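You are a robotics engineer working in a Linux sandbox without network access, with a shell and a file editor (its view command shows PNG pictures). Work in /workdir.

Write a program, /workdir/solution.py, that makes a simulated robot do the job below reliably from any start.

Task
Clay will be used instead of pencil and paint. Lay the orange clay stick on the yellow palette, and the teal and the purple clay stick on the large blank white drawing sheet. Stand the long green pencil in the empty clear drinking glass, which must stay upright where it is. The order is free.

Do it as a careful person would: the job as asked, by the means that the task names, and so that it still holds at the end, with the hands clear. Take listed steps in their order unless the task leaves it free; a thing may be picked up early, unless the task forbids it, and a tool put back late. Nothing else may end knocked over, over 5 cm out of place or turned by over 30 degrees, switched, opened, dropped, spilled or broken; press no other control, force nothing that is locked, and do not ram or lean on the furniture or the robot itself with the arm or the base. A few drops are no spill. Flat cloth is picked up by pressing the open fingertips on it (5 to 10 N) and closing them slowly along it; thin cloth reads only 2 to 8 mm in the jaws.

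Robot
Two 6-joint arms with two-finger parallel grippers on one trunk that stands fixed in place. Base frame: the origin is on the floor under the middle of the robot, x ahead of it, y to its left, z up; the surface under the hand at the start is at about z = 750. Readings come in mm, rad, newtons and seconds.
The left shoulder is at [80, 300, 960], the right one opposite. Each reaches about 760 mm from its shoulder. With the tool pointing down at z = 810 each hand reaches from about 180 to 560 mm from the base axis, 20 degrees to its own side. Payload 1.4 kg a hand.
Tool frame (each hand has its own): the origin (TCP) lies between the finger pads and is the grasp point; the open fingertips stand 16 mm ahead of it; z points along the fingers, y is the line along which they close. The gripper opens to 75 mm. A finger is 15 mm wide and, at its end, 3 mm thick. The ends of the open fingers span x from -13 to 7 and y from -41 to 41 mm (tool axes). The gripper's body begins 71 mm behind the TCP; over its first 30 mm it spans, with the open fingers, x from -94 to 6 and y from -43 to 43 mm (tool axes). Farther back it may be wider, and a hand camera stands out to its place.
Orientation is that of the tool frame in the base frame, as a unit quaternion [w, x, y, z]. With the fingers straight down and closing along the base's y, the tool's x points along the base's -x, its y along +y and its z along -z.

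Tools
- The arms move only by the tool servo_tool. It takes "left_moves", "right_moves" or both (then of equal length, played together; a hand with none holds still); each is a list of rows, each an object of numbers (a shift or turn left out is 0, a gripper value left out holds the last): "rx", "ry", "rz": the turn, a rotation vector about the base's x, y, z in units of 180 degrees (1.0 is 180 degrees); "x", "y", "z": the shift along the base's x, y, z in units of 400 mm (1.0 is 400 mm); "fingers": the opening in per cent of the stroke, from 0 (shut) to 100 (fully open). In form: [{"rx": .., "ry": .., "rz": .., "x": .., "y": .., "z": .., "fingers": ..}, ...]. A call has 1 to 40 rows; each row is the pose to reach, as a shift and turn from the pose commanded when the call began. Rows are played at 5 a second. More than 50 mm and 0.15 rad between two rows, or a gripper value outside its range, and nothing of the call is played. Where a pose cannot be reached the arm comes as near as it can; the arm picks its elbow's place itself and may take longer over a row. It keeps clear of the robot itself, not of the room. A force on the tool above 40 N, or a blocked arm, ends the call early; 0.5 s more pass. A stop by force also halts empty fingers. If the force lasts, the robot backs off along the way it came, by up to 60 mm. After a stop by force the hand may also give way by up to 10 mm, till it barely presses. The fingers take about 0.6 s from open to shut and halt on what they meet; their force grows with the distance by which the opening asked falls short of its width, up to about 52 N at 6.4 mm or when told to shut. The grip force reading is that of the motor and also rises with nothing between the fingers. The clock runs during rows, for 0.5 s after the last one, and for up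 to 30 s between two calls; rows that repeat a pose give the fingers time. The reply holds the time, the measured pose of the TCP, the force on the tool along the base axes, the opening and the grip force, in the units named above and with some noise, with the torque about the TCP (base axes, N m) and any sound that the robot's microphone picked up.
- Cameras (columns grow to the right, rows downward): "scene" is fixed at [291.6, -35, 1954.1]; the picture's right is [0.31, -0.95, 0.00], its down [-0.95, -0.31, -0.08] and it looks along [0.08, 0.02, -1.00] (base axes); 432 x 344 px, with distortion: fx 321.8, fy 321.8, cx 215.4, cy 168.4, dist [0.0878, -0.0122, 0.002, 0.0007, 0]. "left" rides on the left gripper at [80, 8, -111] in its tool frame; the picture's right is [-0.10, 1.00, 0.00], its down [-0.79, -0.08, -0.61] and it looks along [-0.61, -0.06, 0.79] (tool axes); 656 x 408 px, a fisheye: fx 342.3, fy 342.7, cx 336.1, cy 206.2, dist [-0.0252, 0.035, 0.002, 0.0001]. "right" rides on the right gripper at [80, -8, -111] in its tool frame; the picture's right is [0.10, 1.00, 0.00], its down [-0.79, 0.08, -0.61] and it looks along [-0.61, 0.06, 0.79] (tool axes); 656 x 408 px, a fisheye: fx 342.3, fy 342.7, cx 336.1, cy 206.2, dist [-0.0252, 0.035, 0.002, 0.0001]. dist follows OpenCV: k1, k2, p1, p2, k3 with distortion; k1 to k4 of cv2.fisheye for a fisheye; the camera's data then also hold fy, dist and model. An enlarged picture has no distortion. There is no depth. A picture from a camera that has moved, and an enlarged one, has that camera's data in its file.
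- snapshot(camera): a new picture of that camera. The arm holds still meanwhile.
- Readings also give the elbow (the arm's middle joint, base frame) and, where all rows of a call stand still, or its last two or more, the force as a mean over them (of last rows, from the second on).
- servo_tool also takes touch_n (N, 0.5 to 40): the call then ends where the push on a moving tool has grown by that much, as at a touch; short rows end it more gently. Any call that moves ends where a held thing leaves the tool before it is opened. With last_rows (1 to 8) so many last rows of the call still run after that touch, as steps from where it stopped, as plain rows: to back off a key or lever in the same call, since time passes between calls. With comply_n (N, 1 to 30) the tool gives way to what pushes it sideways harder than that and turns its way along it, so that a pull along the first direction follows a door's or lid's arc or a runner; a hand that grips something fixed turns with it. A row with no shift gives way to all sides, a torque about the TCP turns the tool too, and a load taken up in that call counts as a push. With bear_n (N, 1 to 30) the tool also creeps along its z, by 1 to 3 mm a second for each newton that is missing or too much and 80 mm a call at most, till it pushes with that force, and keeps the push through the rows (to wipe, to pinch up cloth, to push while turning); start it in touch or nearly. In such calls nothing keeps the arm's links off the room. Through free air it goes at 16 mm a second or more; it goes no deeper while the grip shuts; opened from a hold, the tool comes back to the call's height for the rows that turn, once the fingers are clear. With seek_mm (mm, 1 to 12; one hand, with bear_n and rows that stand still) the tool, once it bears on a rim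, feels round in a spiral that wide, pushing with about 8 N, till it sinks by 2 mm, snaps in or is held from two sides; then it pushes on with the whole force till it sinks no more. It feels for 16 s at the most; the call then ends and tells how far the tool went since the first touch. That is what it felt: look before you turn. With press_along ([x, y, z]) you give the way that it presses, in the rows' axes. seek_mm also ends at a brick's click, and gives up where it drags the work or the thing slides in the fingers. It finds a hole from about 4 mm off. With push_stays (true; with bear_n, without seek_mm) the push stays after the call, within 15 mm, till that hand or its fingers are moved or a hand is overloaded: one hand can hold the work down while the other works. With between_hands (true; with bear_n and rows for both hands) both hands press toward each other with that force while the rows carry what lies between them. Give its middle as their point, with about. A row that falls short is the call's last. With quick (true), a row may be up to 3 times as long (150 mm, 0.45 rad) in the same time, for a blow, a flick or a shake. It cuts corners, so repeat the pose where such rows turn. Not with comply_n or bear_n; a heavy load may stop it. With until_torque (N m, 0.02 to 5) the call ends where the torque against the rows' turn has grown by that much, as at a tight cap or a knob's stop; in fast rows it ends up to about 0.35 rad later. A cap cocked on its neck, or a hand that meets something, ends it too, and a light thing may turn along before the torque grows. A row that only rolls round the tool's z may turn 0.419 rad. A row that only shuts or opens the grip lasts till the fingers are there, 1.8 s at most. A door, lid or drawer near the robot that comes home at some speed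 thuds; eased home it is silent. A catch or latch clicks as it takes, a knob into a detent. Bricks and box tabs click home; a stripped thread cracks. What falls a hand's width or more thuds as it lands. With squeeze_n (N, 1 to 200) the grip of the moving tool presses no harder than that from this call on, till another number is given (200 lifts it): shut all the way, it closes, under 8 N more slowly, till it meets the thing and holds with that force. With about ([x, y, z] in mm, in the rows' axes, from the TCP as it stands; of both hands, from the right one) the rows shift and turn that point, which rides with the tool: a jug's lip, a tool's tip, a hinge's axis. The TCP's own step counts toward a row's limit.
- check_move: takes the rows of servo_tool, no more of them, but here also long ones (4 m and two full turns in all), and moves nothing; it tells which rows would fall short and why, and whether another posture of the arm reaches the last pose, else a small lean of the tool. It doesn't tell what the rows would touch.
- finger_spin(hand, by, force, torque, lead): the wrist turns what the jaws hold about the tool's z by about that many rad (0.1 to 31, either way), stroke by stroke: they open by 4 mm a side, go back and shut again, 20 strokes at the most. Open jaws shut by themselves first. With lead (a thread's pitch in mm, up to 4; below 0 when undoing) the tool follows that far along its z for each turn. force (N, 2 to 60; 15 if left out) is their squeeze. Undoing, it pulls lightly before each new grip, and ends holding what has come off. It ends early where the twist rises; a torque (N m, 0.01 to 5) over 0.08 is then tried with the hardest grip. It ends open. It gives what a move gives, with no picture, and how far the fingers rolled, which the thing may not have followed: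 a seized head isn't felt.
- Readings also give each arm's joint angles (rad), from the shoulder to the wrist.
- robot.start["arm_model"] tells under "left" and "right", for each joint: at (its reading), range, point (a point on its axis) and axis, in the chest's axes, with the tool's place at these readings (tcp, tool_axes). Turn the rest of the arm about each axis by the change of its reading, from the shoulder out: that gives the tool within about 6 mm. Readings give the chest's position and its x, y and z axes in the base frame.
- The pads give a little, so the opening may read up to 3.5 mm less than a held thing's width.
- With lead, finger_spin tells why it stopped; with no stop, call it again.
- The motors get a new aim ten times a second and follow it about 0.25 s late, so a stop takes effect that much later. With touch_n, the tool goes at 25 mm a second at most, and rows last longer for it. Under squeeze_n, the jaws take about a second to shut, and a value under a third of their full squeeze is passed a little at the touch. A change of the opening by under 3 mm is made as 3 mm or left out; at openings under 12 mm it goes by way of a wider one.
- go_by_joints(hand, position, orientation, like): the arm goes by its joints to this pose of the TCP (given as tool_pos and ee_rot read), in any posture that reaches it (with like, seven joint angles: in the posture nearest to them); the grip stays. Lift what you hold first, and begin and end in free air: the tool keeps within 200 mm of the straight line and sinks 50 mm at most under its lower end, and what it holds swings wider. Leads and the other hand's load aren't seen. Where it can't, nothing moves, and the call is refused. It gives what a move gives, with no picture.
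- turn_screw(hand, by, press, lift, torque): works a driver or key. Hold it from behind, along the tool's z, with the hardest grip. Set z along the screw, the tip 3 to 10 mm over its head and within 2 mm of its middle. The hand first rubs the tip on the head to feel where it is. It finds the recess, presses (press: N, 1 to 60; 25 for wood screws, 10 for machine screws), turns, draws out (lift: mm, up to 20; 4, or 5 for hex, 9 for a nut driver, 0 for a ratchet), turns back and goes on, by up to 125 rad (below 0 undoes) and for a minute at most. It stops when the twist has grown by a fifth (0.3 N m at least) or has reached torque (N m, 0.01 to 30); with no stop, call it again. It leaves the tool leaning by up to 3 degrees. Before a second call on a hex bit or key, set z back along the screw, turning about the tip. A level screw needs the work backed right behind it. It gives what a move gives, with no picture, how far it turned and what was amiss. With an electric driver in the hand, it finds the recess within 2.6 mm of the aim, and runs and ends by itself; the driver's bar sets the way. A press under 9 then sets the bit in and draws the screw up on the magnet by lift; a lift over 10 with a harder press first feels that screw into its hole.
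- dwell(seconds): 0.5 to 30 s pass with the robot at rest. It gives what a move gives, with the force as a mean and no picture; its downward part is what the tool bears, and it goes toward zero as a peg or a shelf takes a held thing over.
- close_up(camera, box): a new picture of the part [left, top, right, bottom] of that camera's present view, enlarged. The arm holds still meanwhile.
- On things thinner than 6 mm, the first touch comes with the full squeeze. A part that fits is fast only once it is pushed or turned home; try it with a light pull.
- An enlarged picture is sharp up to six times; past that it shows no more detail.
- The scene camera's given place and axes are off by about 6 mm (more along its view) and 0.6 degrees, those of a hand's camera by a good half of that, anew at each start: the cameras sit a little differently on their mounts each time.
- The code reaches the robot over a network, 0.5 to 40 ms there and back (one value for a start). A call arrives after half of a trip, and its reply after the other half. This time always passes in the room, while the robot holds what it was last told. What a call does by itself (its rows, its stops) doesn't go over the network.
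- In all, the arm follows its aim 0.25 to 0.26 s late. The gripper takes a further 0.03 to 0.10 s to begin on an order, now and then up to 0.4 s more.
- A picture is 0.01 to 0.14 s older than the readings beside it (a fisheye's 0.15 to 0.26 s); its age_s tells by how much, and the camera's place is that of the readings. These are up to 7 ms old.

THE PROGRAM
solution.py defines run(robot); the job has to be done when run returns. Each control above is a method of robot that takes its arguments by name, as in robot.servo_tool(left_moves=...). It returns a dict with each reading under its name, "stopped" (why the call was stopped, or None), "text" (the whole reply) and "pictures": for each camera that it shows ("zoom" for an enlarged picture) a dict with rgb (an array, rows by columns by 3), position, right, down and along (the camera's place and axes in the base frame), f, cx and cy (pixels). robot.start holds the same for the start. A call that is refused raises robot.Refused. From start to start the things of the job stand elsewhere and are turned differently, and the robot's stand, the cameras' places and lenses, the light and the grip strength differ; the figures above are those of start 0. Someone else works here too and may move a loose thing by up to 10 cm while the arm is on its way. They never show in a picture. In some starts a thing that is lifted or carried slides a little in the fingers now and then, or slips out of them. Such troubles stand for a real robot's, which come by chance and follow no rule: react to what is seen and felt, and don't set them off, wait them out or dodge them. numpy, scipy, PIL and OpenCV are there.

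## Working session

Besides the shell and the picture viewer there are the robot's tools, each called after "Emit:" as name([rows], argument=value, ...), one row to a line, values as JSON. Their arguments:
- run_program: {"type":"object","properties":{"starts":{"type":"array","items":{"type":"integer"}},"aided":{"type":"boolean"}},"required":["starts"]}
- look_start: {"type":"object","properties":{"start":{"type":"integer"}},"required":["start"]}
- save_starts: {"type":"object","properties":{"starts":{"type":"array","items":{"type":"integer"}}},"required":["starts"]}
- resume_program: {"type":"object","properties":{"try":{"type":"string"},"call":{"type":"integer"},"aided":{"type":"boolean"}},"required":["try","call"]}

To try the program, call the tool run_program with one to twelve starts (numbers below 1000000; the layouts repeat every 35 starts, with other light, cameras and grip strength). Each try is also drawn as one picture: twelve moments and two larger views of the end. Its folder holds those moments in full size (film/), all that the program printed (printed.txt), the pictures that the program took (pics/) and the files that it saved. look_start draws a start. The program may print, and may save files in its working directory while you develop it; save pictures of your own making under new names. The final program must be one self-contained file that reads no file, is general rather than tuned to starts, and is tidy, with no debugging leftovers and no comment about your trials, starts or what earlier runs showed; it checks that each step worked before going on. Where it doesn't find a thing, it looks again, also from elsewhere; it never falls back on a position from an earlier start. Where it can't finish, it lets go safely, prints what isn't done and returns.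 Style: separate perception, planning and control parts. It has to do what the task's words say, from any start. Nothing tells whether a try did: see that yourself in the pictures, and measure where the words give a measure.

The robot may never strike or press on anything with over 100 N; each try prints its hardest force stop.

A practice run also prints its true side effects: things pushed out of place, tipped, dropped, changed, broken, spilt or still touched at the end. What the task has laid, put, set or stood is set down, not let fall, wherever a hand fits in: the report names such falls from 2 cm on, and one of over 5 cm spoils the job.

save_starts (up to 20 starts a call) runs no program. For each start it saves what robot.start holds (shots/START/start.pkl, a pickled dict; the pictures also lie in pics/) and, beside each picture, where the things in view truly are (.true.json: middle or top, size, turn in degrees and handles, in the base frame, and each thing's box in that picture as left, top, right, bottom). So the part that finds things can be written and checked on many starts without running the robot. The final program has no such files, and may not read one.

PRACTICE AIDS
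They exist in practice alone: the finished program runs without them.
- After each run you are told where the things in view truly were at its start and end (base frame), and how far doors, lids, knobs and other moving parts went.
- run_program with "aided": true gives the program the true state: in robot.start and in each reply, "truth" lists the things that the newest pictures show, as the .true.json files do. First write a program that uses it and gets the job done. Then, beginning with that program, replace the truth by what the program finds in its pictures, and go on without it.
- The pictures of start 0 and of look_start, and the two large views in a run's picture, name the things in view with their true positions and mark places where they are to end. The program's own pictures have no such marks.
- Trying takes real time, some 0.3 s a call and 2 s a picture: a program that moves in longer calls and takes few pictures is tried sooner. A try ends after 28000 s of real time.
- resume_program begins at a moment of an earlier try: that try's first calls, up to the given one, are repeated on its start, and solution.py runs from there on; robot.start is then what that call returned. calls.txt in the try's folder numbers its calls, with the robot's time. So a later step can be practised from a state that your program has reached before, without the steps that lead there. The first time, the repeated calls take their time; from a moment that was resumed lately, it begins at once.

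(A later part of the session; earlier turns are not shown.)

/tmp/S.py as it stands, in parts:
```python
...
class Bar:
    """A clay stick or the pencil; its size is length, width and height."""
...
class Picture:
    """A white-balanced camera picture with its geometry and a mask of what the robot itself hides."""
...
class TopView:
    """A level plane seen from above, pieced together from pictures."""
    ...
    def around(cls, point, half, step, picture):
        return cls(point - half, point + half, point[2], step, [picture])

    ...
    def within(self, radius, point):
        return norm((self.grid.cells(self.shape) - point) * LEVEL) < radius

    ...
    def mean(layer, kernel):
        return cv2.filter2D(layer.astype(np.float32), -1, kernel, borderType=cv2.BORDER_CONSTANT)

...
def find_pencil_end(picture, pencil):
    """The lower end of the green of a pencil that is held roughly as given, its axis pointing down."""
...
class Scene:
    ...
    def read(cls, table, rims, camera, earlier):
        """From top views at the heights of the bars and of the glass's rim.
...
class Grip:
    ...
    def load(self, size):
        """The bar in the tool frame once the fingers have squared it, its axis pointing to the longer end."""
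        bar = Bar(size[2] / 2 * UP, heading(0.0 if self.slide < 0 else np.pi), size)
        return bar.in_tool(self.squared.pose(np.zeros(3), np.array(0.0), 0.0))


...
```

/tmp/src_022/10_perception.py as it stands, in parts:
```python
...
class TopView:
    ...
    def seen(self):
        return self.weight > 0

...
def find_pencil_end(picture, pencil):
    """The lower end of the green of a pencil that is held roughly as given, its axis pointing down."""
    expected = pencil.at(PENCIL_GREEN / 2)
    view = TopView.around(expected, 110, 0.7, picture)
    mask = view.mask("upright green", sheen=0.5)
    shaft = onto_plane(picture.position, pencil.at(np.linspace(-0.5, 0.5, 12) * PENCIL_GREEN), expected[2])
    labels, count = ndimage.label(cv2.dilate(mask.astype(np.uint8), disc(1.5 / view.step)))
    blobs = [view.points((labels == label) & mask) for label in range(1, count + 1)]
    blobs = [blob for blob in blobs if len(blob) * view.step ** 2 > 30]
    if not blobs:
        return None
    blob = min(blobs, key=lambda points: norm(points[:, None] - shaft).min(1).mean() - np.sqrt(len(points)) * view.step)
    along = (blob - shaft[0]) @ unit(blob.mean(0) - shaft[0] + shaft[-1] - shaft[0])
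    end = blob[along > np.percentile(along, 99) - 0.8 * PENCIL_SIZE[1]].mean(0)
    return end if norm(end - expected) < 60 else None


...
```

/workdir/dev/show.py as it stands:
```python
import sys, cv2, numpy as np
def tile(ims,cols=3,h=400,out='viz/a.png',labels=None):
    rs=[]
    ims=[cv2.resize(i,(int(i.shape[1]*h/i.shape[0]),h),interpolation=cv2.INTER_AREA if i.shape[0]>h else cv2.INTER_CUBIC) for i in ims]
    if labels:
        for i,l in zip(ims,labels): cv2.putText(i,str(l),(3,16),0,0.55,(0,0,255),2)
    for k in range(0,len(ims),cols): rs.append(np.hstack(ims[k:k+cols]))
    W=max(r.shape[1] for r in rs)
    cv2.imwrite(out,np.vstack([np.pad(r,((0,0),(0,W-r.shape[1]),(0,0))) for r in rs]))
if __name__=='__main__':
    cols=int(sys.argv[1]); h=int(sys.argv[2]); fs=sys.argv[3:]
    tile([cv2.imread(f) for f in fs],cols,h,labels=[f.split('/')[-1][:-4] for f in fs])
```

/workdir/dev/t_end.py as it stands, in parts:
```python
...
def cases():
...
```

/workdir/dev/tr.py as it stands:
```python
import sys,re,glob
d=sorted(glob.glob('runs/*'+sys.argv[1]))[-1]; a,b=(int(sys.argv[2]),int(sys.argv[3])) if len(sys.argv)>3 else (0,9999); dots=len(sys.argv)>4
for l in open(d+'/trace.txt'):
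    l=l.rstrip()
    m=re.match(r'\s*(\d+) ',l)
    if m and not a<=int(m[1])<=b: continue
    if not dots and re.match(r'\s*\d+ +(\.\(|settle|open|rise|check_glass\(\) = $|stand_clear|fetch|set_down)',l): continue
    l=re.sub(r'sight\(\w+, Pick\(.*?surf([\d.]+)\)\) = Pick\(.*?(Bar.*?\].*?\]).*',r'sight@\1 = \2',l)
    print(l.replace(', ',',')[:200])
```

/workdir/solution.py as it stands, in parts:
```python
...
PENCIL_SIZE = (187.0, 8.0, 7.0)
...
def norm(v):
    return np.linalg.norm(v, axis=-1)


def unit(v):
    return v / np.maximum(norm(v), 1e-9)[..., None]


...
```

```bash
cd /workdir && python - <<'E'
import sys; sys.path.insert(0,'dev')
import cv2
from show import tile
n=['139_left','153_left','168_left','182_left','216_left','224_left','235_left','247_left','259_left','266_left','427_right','528_right']
tile([cv2.imread(f'runs/023_start392071/pics/{a}.png') for a in n],4,240,labels=n)
E
sed -n 158,167p runs/023_start392071/calls.txt | tr '\n' ';'; echo; python dev/tr.py 024_start392071 105 160 | cut -c1-170
```

```text
158 163.6 s servo_tool;159 163.6 s snapshot;160 164.4 s servo_tool;161 166.1 s servo_tool;162 166.9 s servo_tool;163 168.7 s servo_tool;164 169.7 s servo_tool;165 171.0 s servo_tool;166 173.1 s dwell;167 175.8 s servo_tool;
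113  search_for_sheet()
113   overlook([260.3,354.3,750.0],list)
116    = Picture
116   overlook([260.3,354.3,750.0],list)
119    = Picture
119  =  or[533.0,186.0] te[309.0,290.0] pu[264.0,385.0] gr[375.0,174.0] pa[478.0,-94.0] sh[253.0,352.0] V[511.2,245.0] V[744.6,104.9] stands=False
119 choose() = Pick(orange,left,cost26.5,c8,Bar[532.9,186.1,755.0][0.99,0.11,0.0],s-20 p40 r13 y0 m6 surf750.0)
120  travel(left,P[460.6,164.3,830.6]tilt42)
121   = 0
121  sight@750.0 = Bar[531.7,195.7,754.0][0.99,0.15,0.0]
122  check_glass() =
126  sight@749.0 = Bar[529.9,191.9,753.6][0.99,0.15,0.0]
127  touch_down(P[501.1,186.1,764.9]tilt42,4.5,25.0)
133   = 4.1
133  sight@752.7 = Bar[526.6,191.8,754.5][0.99,0.15,0.0]
134  recalibrate([-6.3,5.1,-0.5]) =
135  grip(Bar[-12.6,0.0,25.9][-0.77,0.0,0.64]) =  gap 16.4 F 3.1
139 lay_stick(left)
139  travel(left,P[448.1,-64.7,810.8]tilt40)
140   = 0
141  check_glass() =
142   touch_down(P[448.1,-64.7,778.8]tilt40,2.0,3.0)
150    = 6.5
153 survey()
```

View /workdir/viz/a.png

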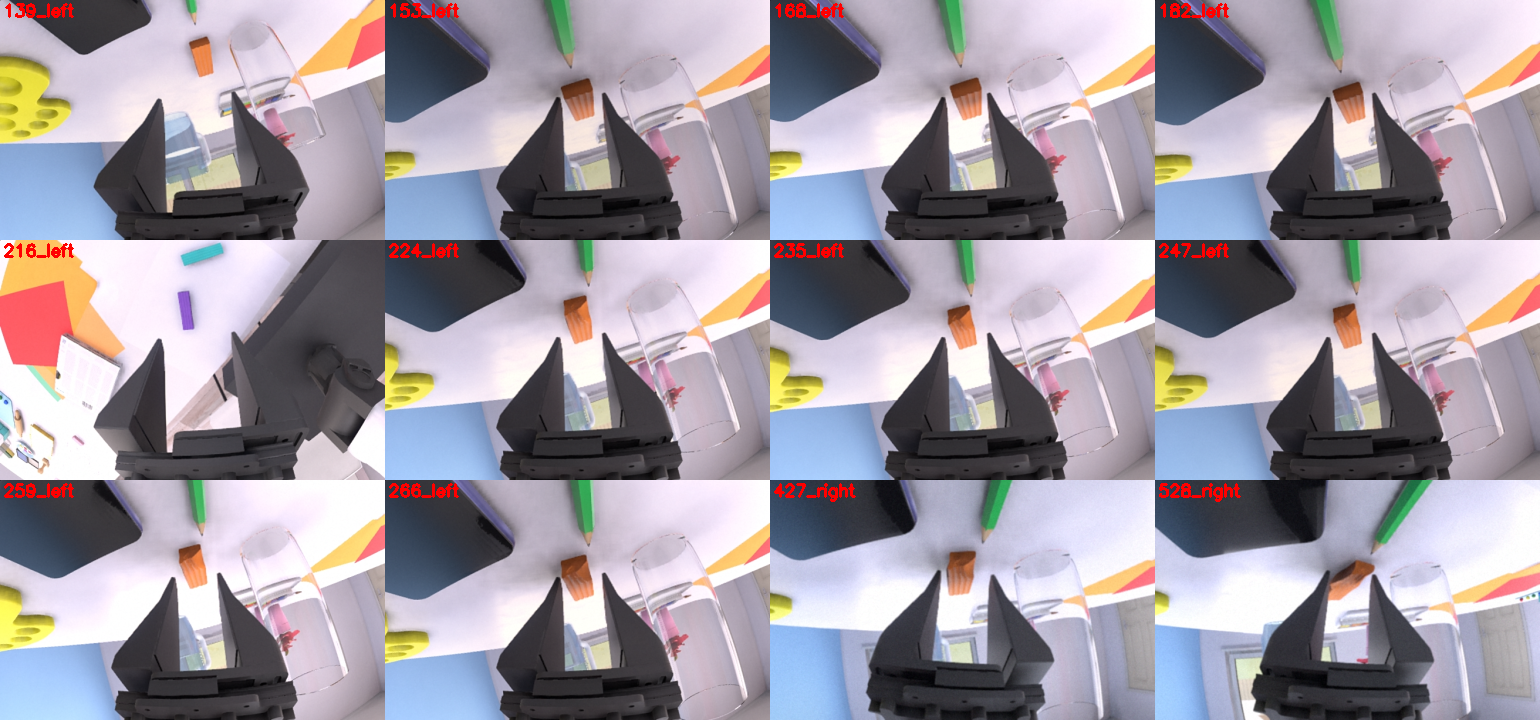

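```bash
cd /workdir && python - <<'E'
import sys; sys.path.insert(0,'dev')
import cv2
from show import tile
n=['153_left','182_left','224_left','266_left','427_right','528_right','561_left','593_left']
tile([cv2.resize(cv2.imread(f'runs/023_start392071/pics/{a}.png')[70:240,230:430],None,fx=3,fy=3,interpolation=cv2.INTER_CUBIC) for a in n],4,320,labels=n)
E
```

```text
(no output)
```

View /workdir/viz/a.png

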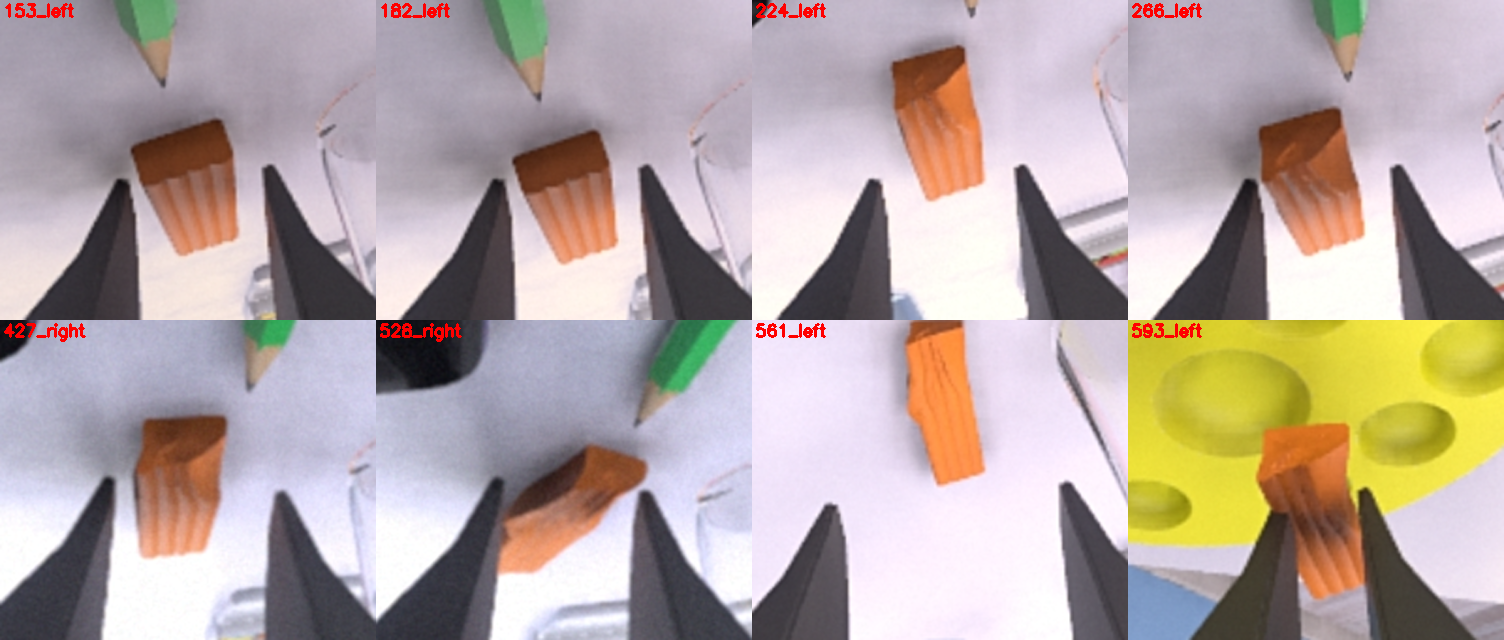

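```bash
cd /workdir; cat > dev/t_grip.py <<'E'
import re,glob,pickle,numpy as np,sys
rows=[]
for d in sorted(glob.glob('runs/0*')):
    if d[5:8]<'012': continue
    try: T=open(d+'/trace.txt').read().split('\n'); L=pickle.load(open(d+'/log.pkl','rb'))
    except Exception: continue
    pk=None;h=None
    for l in T:
        m=re.search(r'sight\((\w+), Pick\((\w+),.*?,(s-?\d+ p-?\d+ r-?\d+ y-?\d+ m\d+)',l)
        if m: pk=m.groups()
        m=re.match(r'\s*(\d+) +grip\(',l)
        if m and pk[1]!='green':
            i=int(m[1]); g=[]
            while 'squeeze_n' in L[i][1]: g.append(L[i][2][pk[0]+'_finger_gap']); i+=1
            rows.append((g[-1],d[5:].replace('start',''),pk[1][:2],pk[2],g,L[i+1][2].get(pk[0]+'_finger_gap')))
a=np.array([r[0] for r in rows]); print(len(a),np.percentile(a,[0,2,5,10,25,50,75,100]))
for r in sorted(rows)[:12]: print(*r[1:])
print('rolled:',[ (r[3].split()[0],r[3].split()[2],r[0]) for r in rows if ' r13' in r[3] or ' r-13' in r[3]])
E
python dev/t_grip.py
cat > dev/t_occ.py <<'E'
import sys; sys.path.insert(0,'dev'); sys.argv=['x','all','new']
from t_end import *
from show import tile
out=[]
for name,i,pd,c,a,old in cases():
    p=S.Picture.__new__(S.Picture); p.__dict__.update(pd); bar=S.Bar(c,a,S.PENCIL_SIZE)
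    e=S.find_pencil_end(p,bar)
    if e is None: continue
    v=S.TopView.around(e,40,0.7,p); near=v.within(13,e)
    dark=(v.rgb.max(2)<0.5)&(np.ptp(v.rgb,axis=2)<0.14)
    im=(np.clip(v.rgb,0,1)*255).astype(np.uint8)[...,::-1].copy(); im[~v.seen]=(255,0,255); cv2.circle(im,(57,57),2,(0,0,255),-1)
    out.append(((dark|~v.seen)[near].mean(),(~v.seen)[near].mean(),f'{name[1:].replace("_start",":")}:{i}',im))
out.sort(key=lambda o:-o[0]); print(len(out),np.round(np.percentile([o[0] for o in out],[50,75,90,95,98,100]),2))
tile([o[3] for o in out[:16]],8,170,labels=[f'{o[0]:.2f} {o[1]:.2f}' for o in out[:16]]); print([o[2] for o in out[:16]])
E
timeout 550 python dev/t_occ.py
```

```text
188 [ 0.    16.348 17.1   17.4   17.8   18.1   18.7   19.3  ]
013_118 te s-20 p32 r0 y0 m13 [0.0, 0.0] None
017_167 or s0 p0 r0 y0 m13 [19.3, 14.8, 12.1, 9.5] 10.4
013_141 or s-20 p40 r13 y0 m6 [18.5, 14.1, 14.1] 14.1
016_174 te s-24 p40 r0 y-14 m13 [19.2, 16.2, 16.2] 15.9
024_392071 or s-20 p40 r13 y0 m6 [16.4, 16.4] 12.9
018_176 or s-20 p40 r13 y0 m6 [16.5, 16.5] 16.3
016_167 or s-20 p32 r0 y14 m13 [17.1, 16.9] 13.9
016_101 or s0 p0 r0 y0 m13 [17.0, 17.0] 17.0
016_101 or s0 p0 r7 y0 m9 [17.0, 17.0] 16.8
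015_161 te s-20 p32 r0 y0 m13 [17.4, 17.1] 17.1
016_174 or s0 p22 r0 y0 m9 [17.1, 17.1] 16.8
014_151 te s-20 p32 r0 y0 m13 [17.6, 17.2] 17.2
rolled: [('s-20', 'r13', 14.1), ('s-20', 'r13', 16.5), ('s-20', 'r13', 16.4)]
136 [0.04 0.09 0.11 0.14 0.23 0.45]
['24:79038:250', '24:268911:187', '21:63:202', '12:89:209', '24:268911:192', '14:155:188', '14:152:182', '11:57:220', '14:152:179', '11:72:309', '15:164:306', '15:57:322', '11:72:307', '11:76:296', '13:79:202', '13:79:199']
```

View /workdir/viz/a.png

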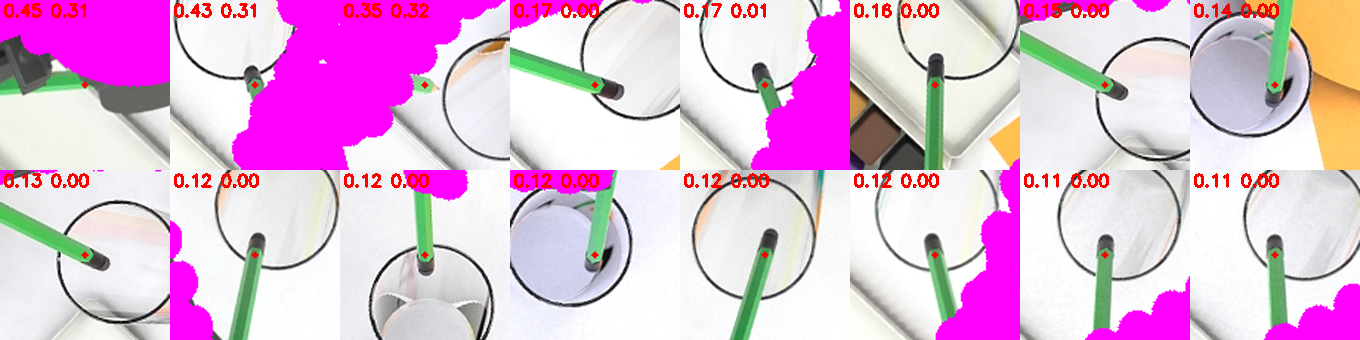

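```bash
cd /workdir && python - <<'E'
p='src/10_perception.py'; s=open(p).read()
old='''    along = (blob - shaft[0]) @ unit(blob.mean(0) - shaft[0] + shaft[-1] - shaft[0])
    end = blob[along > np.percentile(along, 99) - 0.8 * PENCIL_SIZE[1]].mean(0)
    return end if norm(end - expected) < 60 else None
'''
new='''    onward = unit(blob.mean(0) - shaft[0] + shaft[-1] - shaft[0])
    along = (blob - shaft[0]) @ onward
    end = blob[along > np.percentile(along, 99) - 0.8 * PENCIL_SIZE[1]].mean(0)
    return end if norm(end - expected) < 60 and view.seen[view.within(7, end + 9 * onward)].mean() > 0.8 else None
'''
assert s.count(old)==1; s=s.replace(old,new)
old='''    """The lower end of the green of a pencil that is held roughly as given, its axis pointing down."""'''
new='''    """The lower end of the green of a pencil that is held roughly as given; None if an arm may hide that end."""'''
assert s.count(old)==1; s=s.replace(old,new); open(p,'w').write(s)
E
dev/build.sh && awk 'length>120' solution.py | wc -l && timeout 500 python dev/t_end.py diff | cut -c1-170
```

```text
1854 solution.py
0
016_start168 591 old None new [ 627.3 -111.5  933.2] None n 472 [0.16 0.19 0.21 0.22]
016_start168 605 old None new [ 632.2 -113.7  935.9] None n 467 [0.16 0.18 0.2  0.22]
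016_start168 620 old [643.0, -116.8, 933.3] new [ 631.4 -115.8  933.3] 11.7 n 477 [0.16 0.18 0.21 0.23]
016_start168 627 old [642.1, -112.3, 937.4] new [ 629.6 -110.7  937.4] 12.6 n 491 [0.17 0.2  0.21 0.23]
016_start168 634 old [633.5, -112.1, 931.4] new [ 625.1 -110.9  931.4] 8.5 n 566 [0.19 0.22 0.24 0.26]
024_start79038 250 old [544.9, -211.0, 929.9] new None None n 412 [0.27 0.46 0.59 0.65]
024_start79038 253 old None new None None n 0 
```

```bash
cd /workdir && cp solution.py /tmp/solution_025.py && rm -rf /tmp/src_025 && cp -r src /tmp/src_025 && tail -5 solution.py
```

```text
def run(robot):
    job = Job(robot)
    job.work()
    job.wind_up()
```

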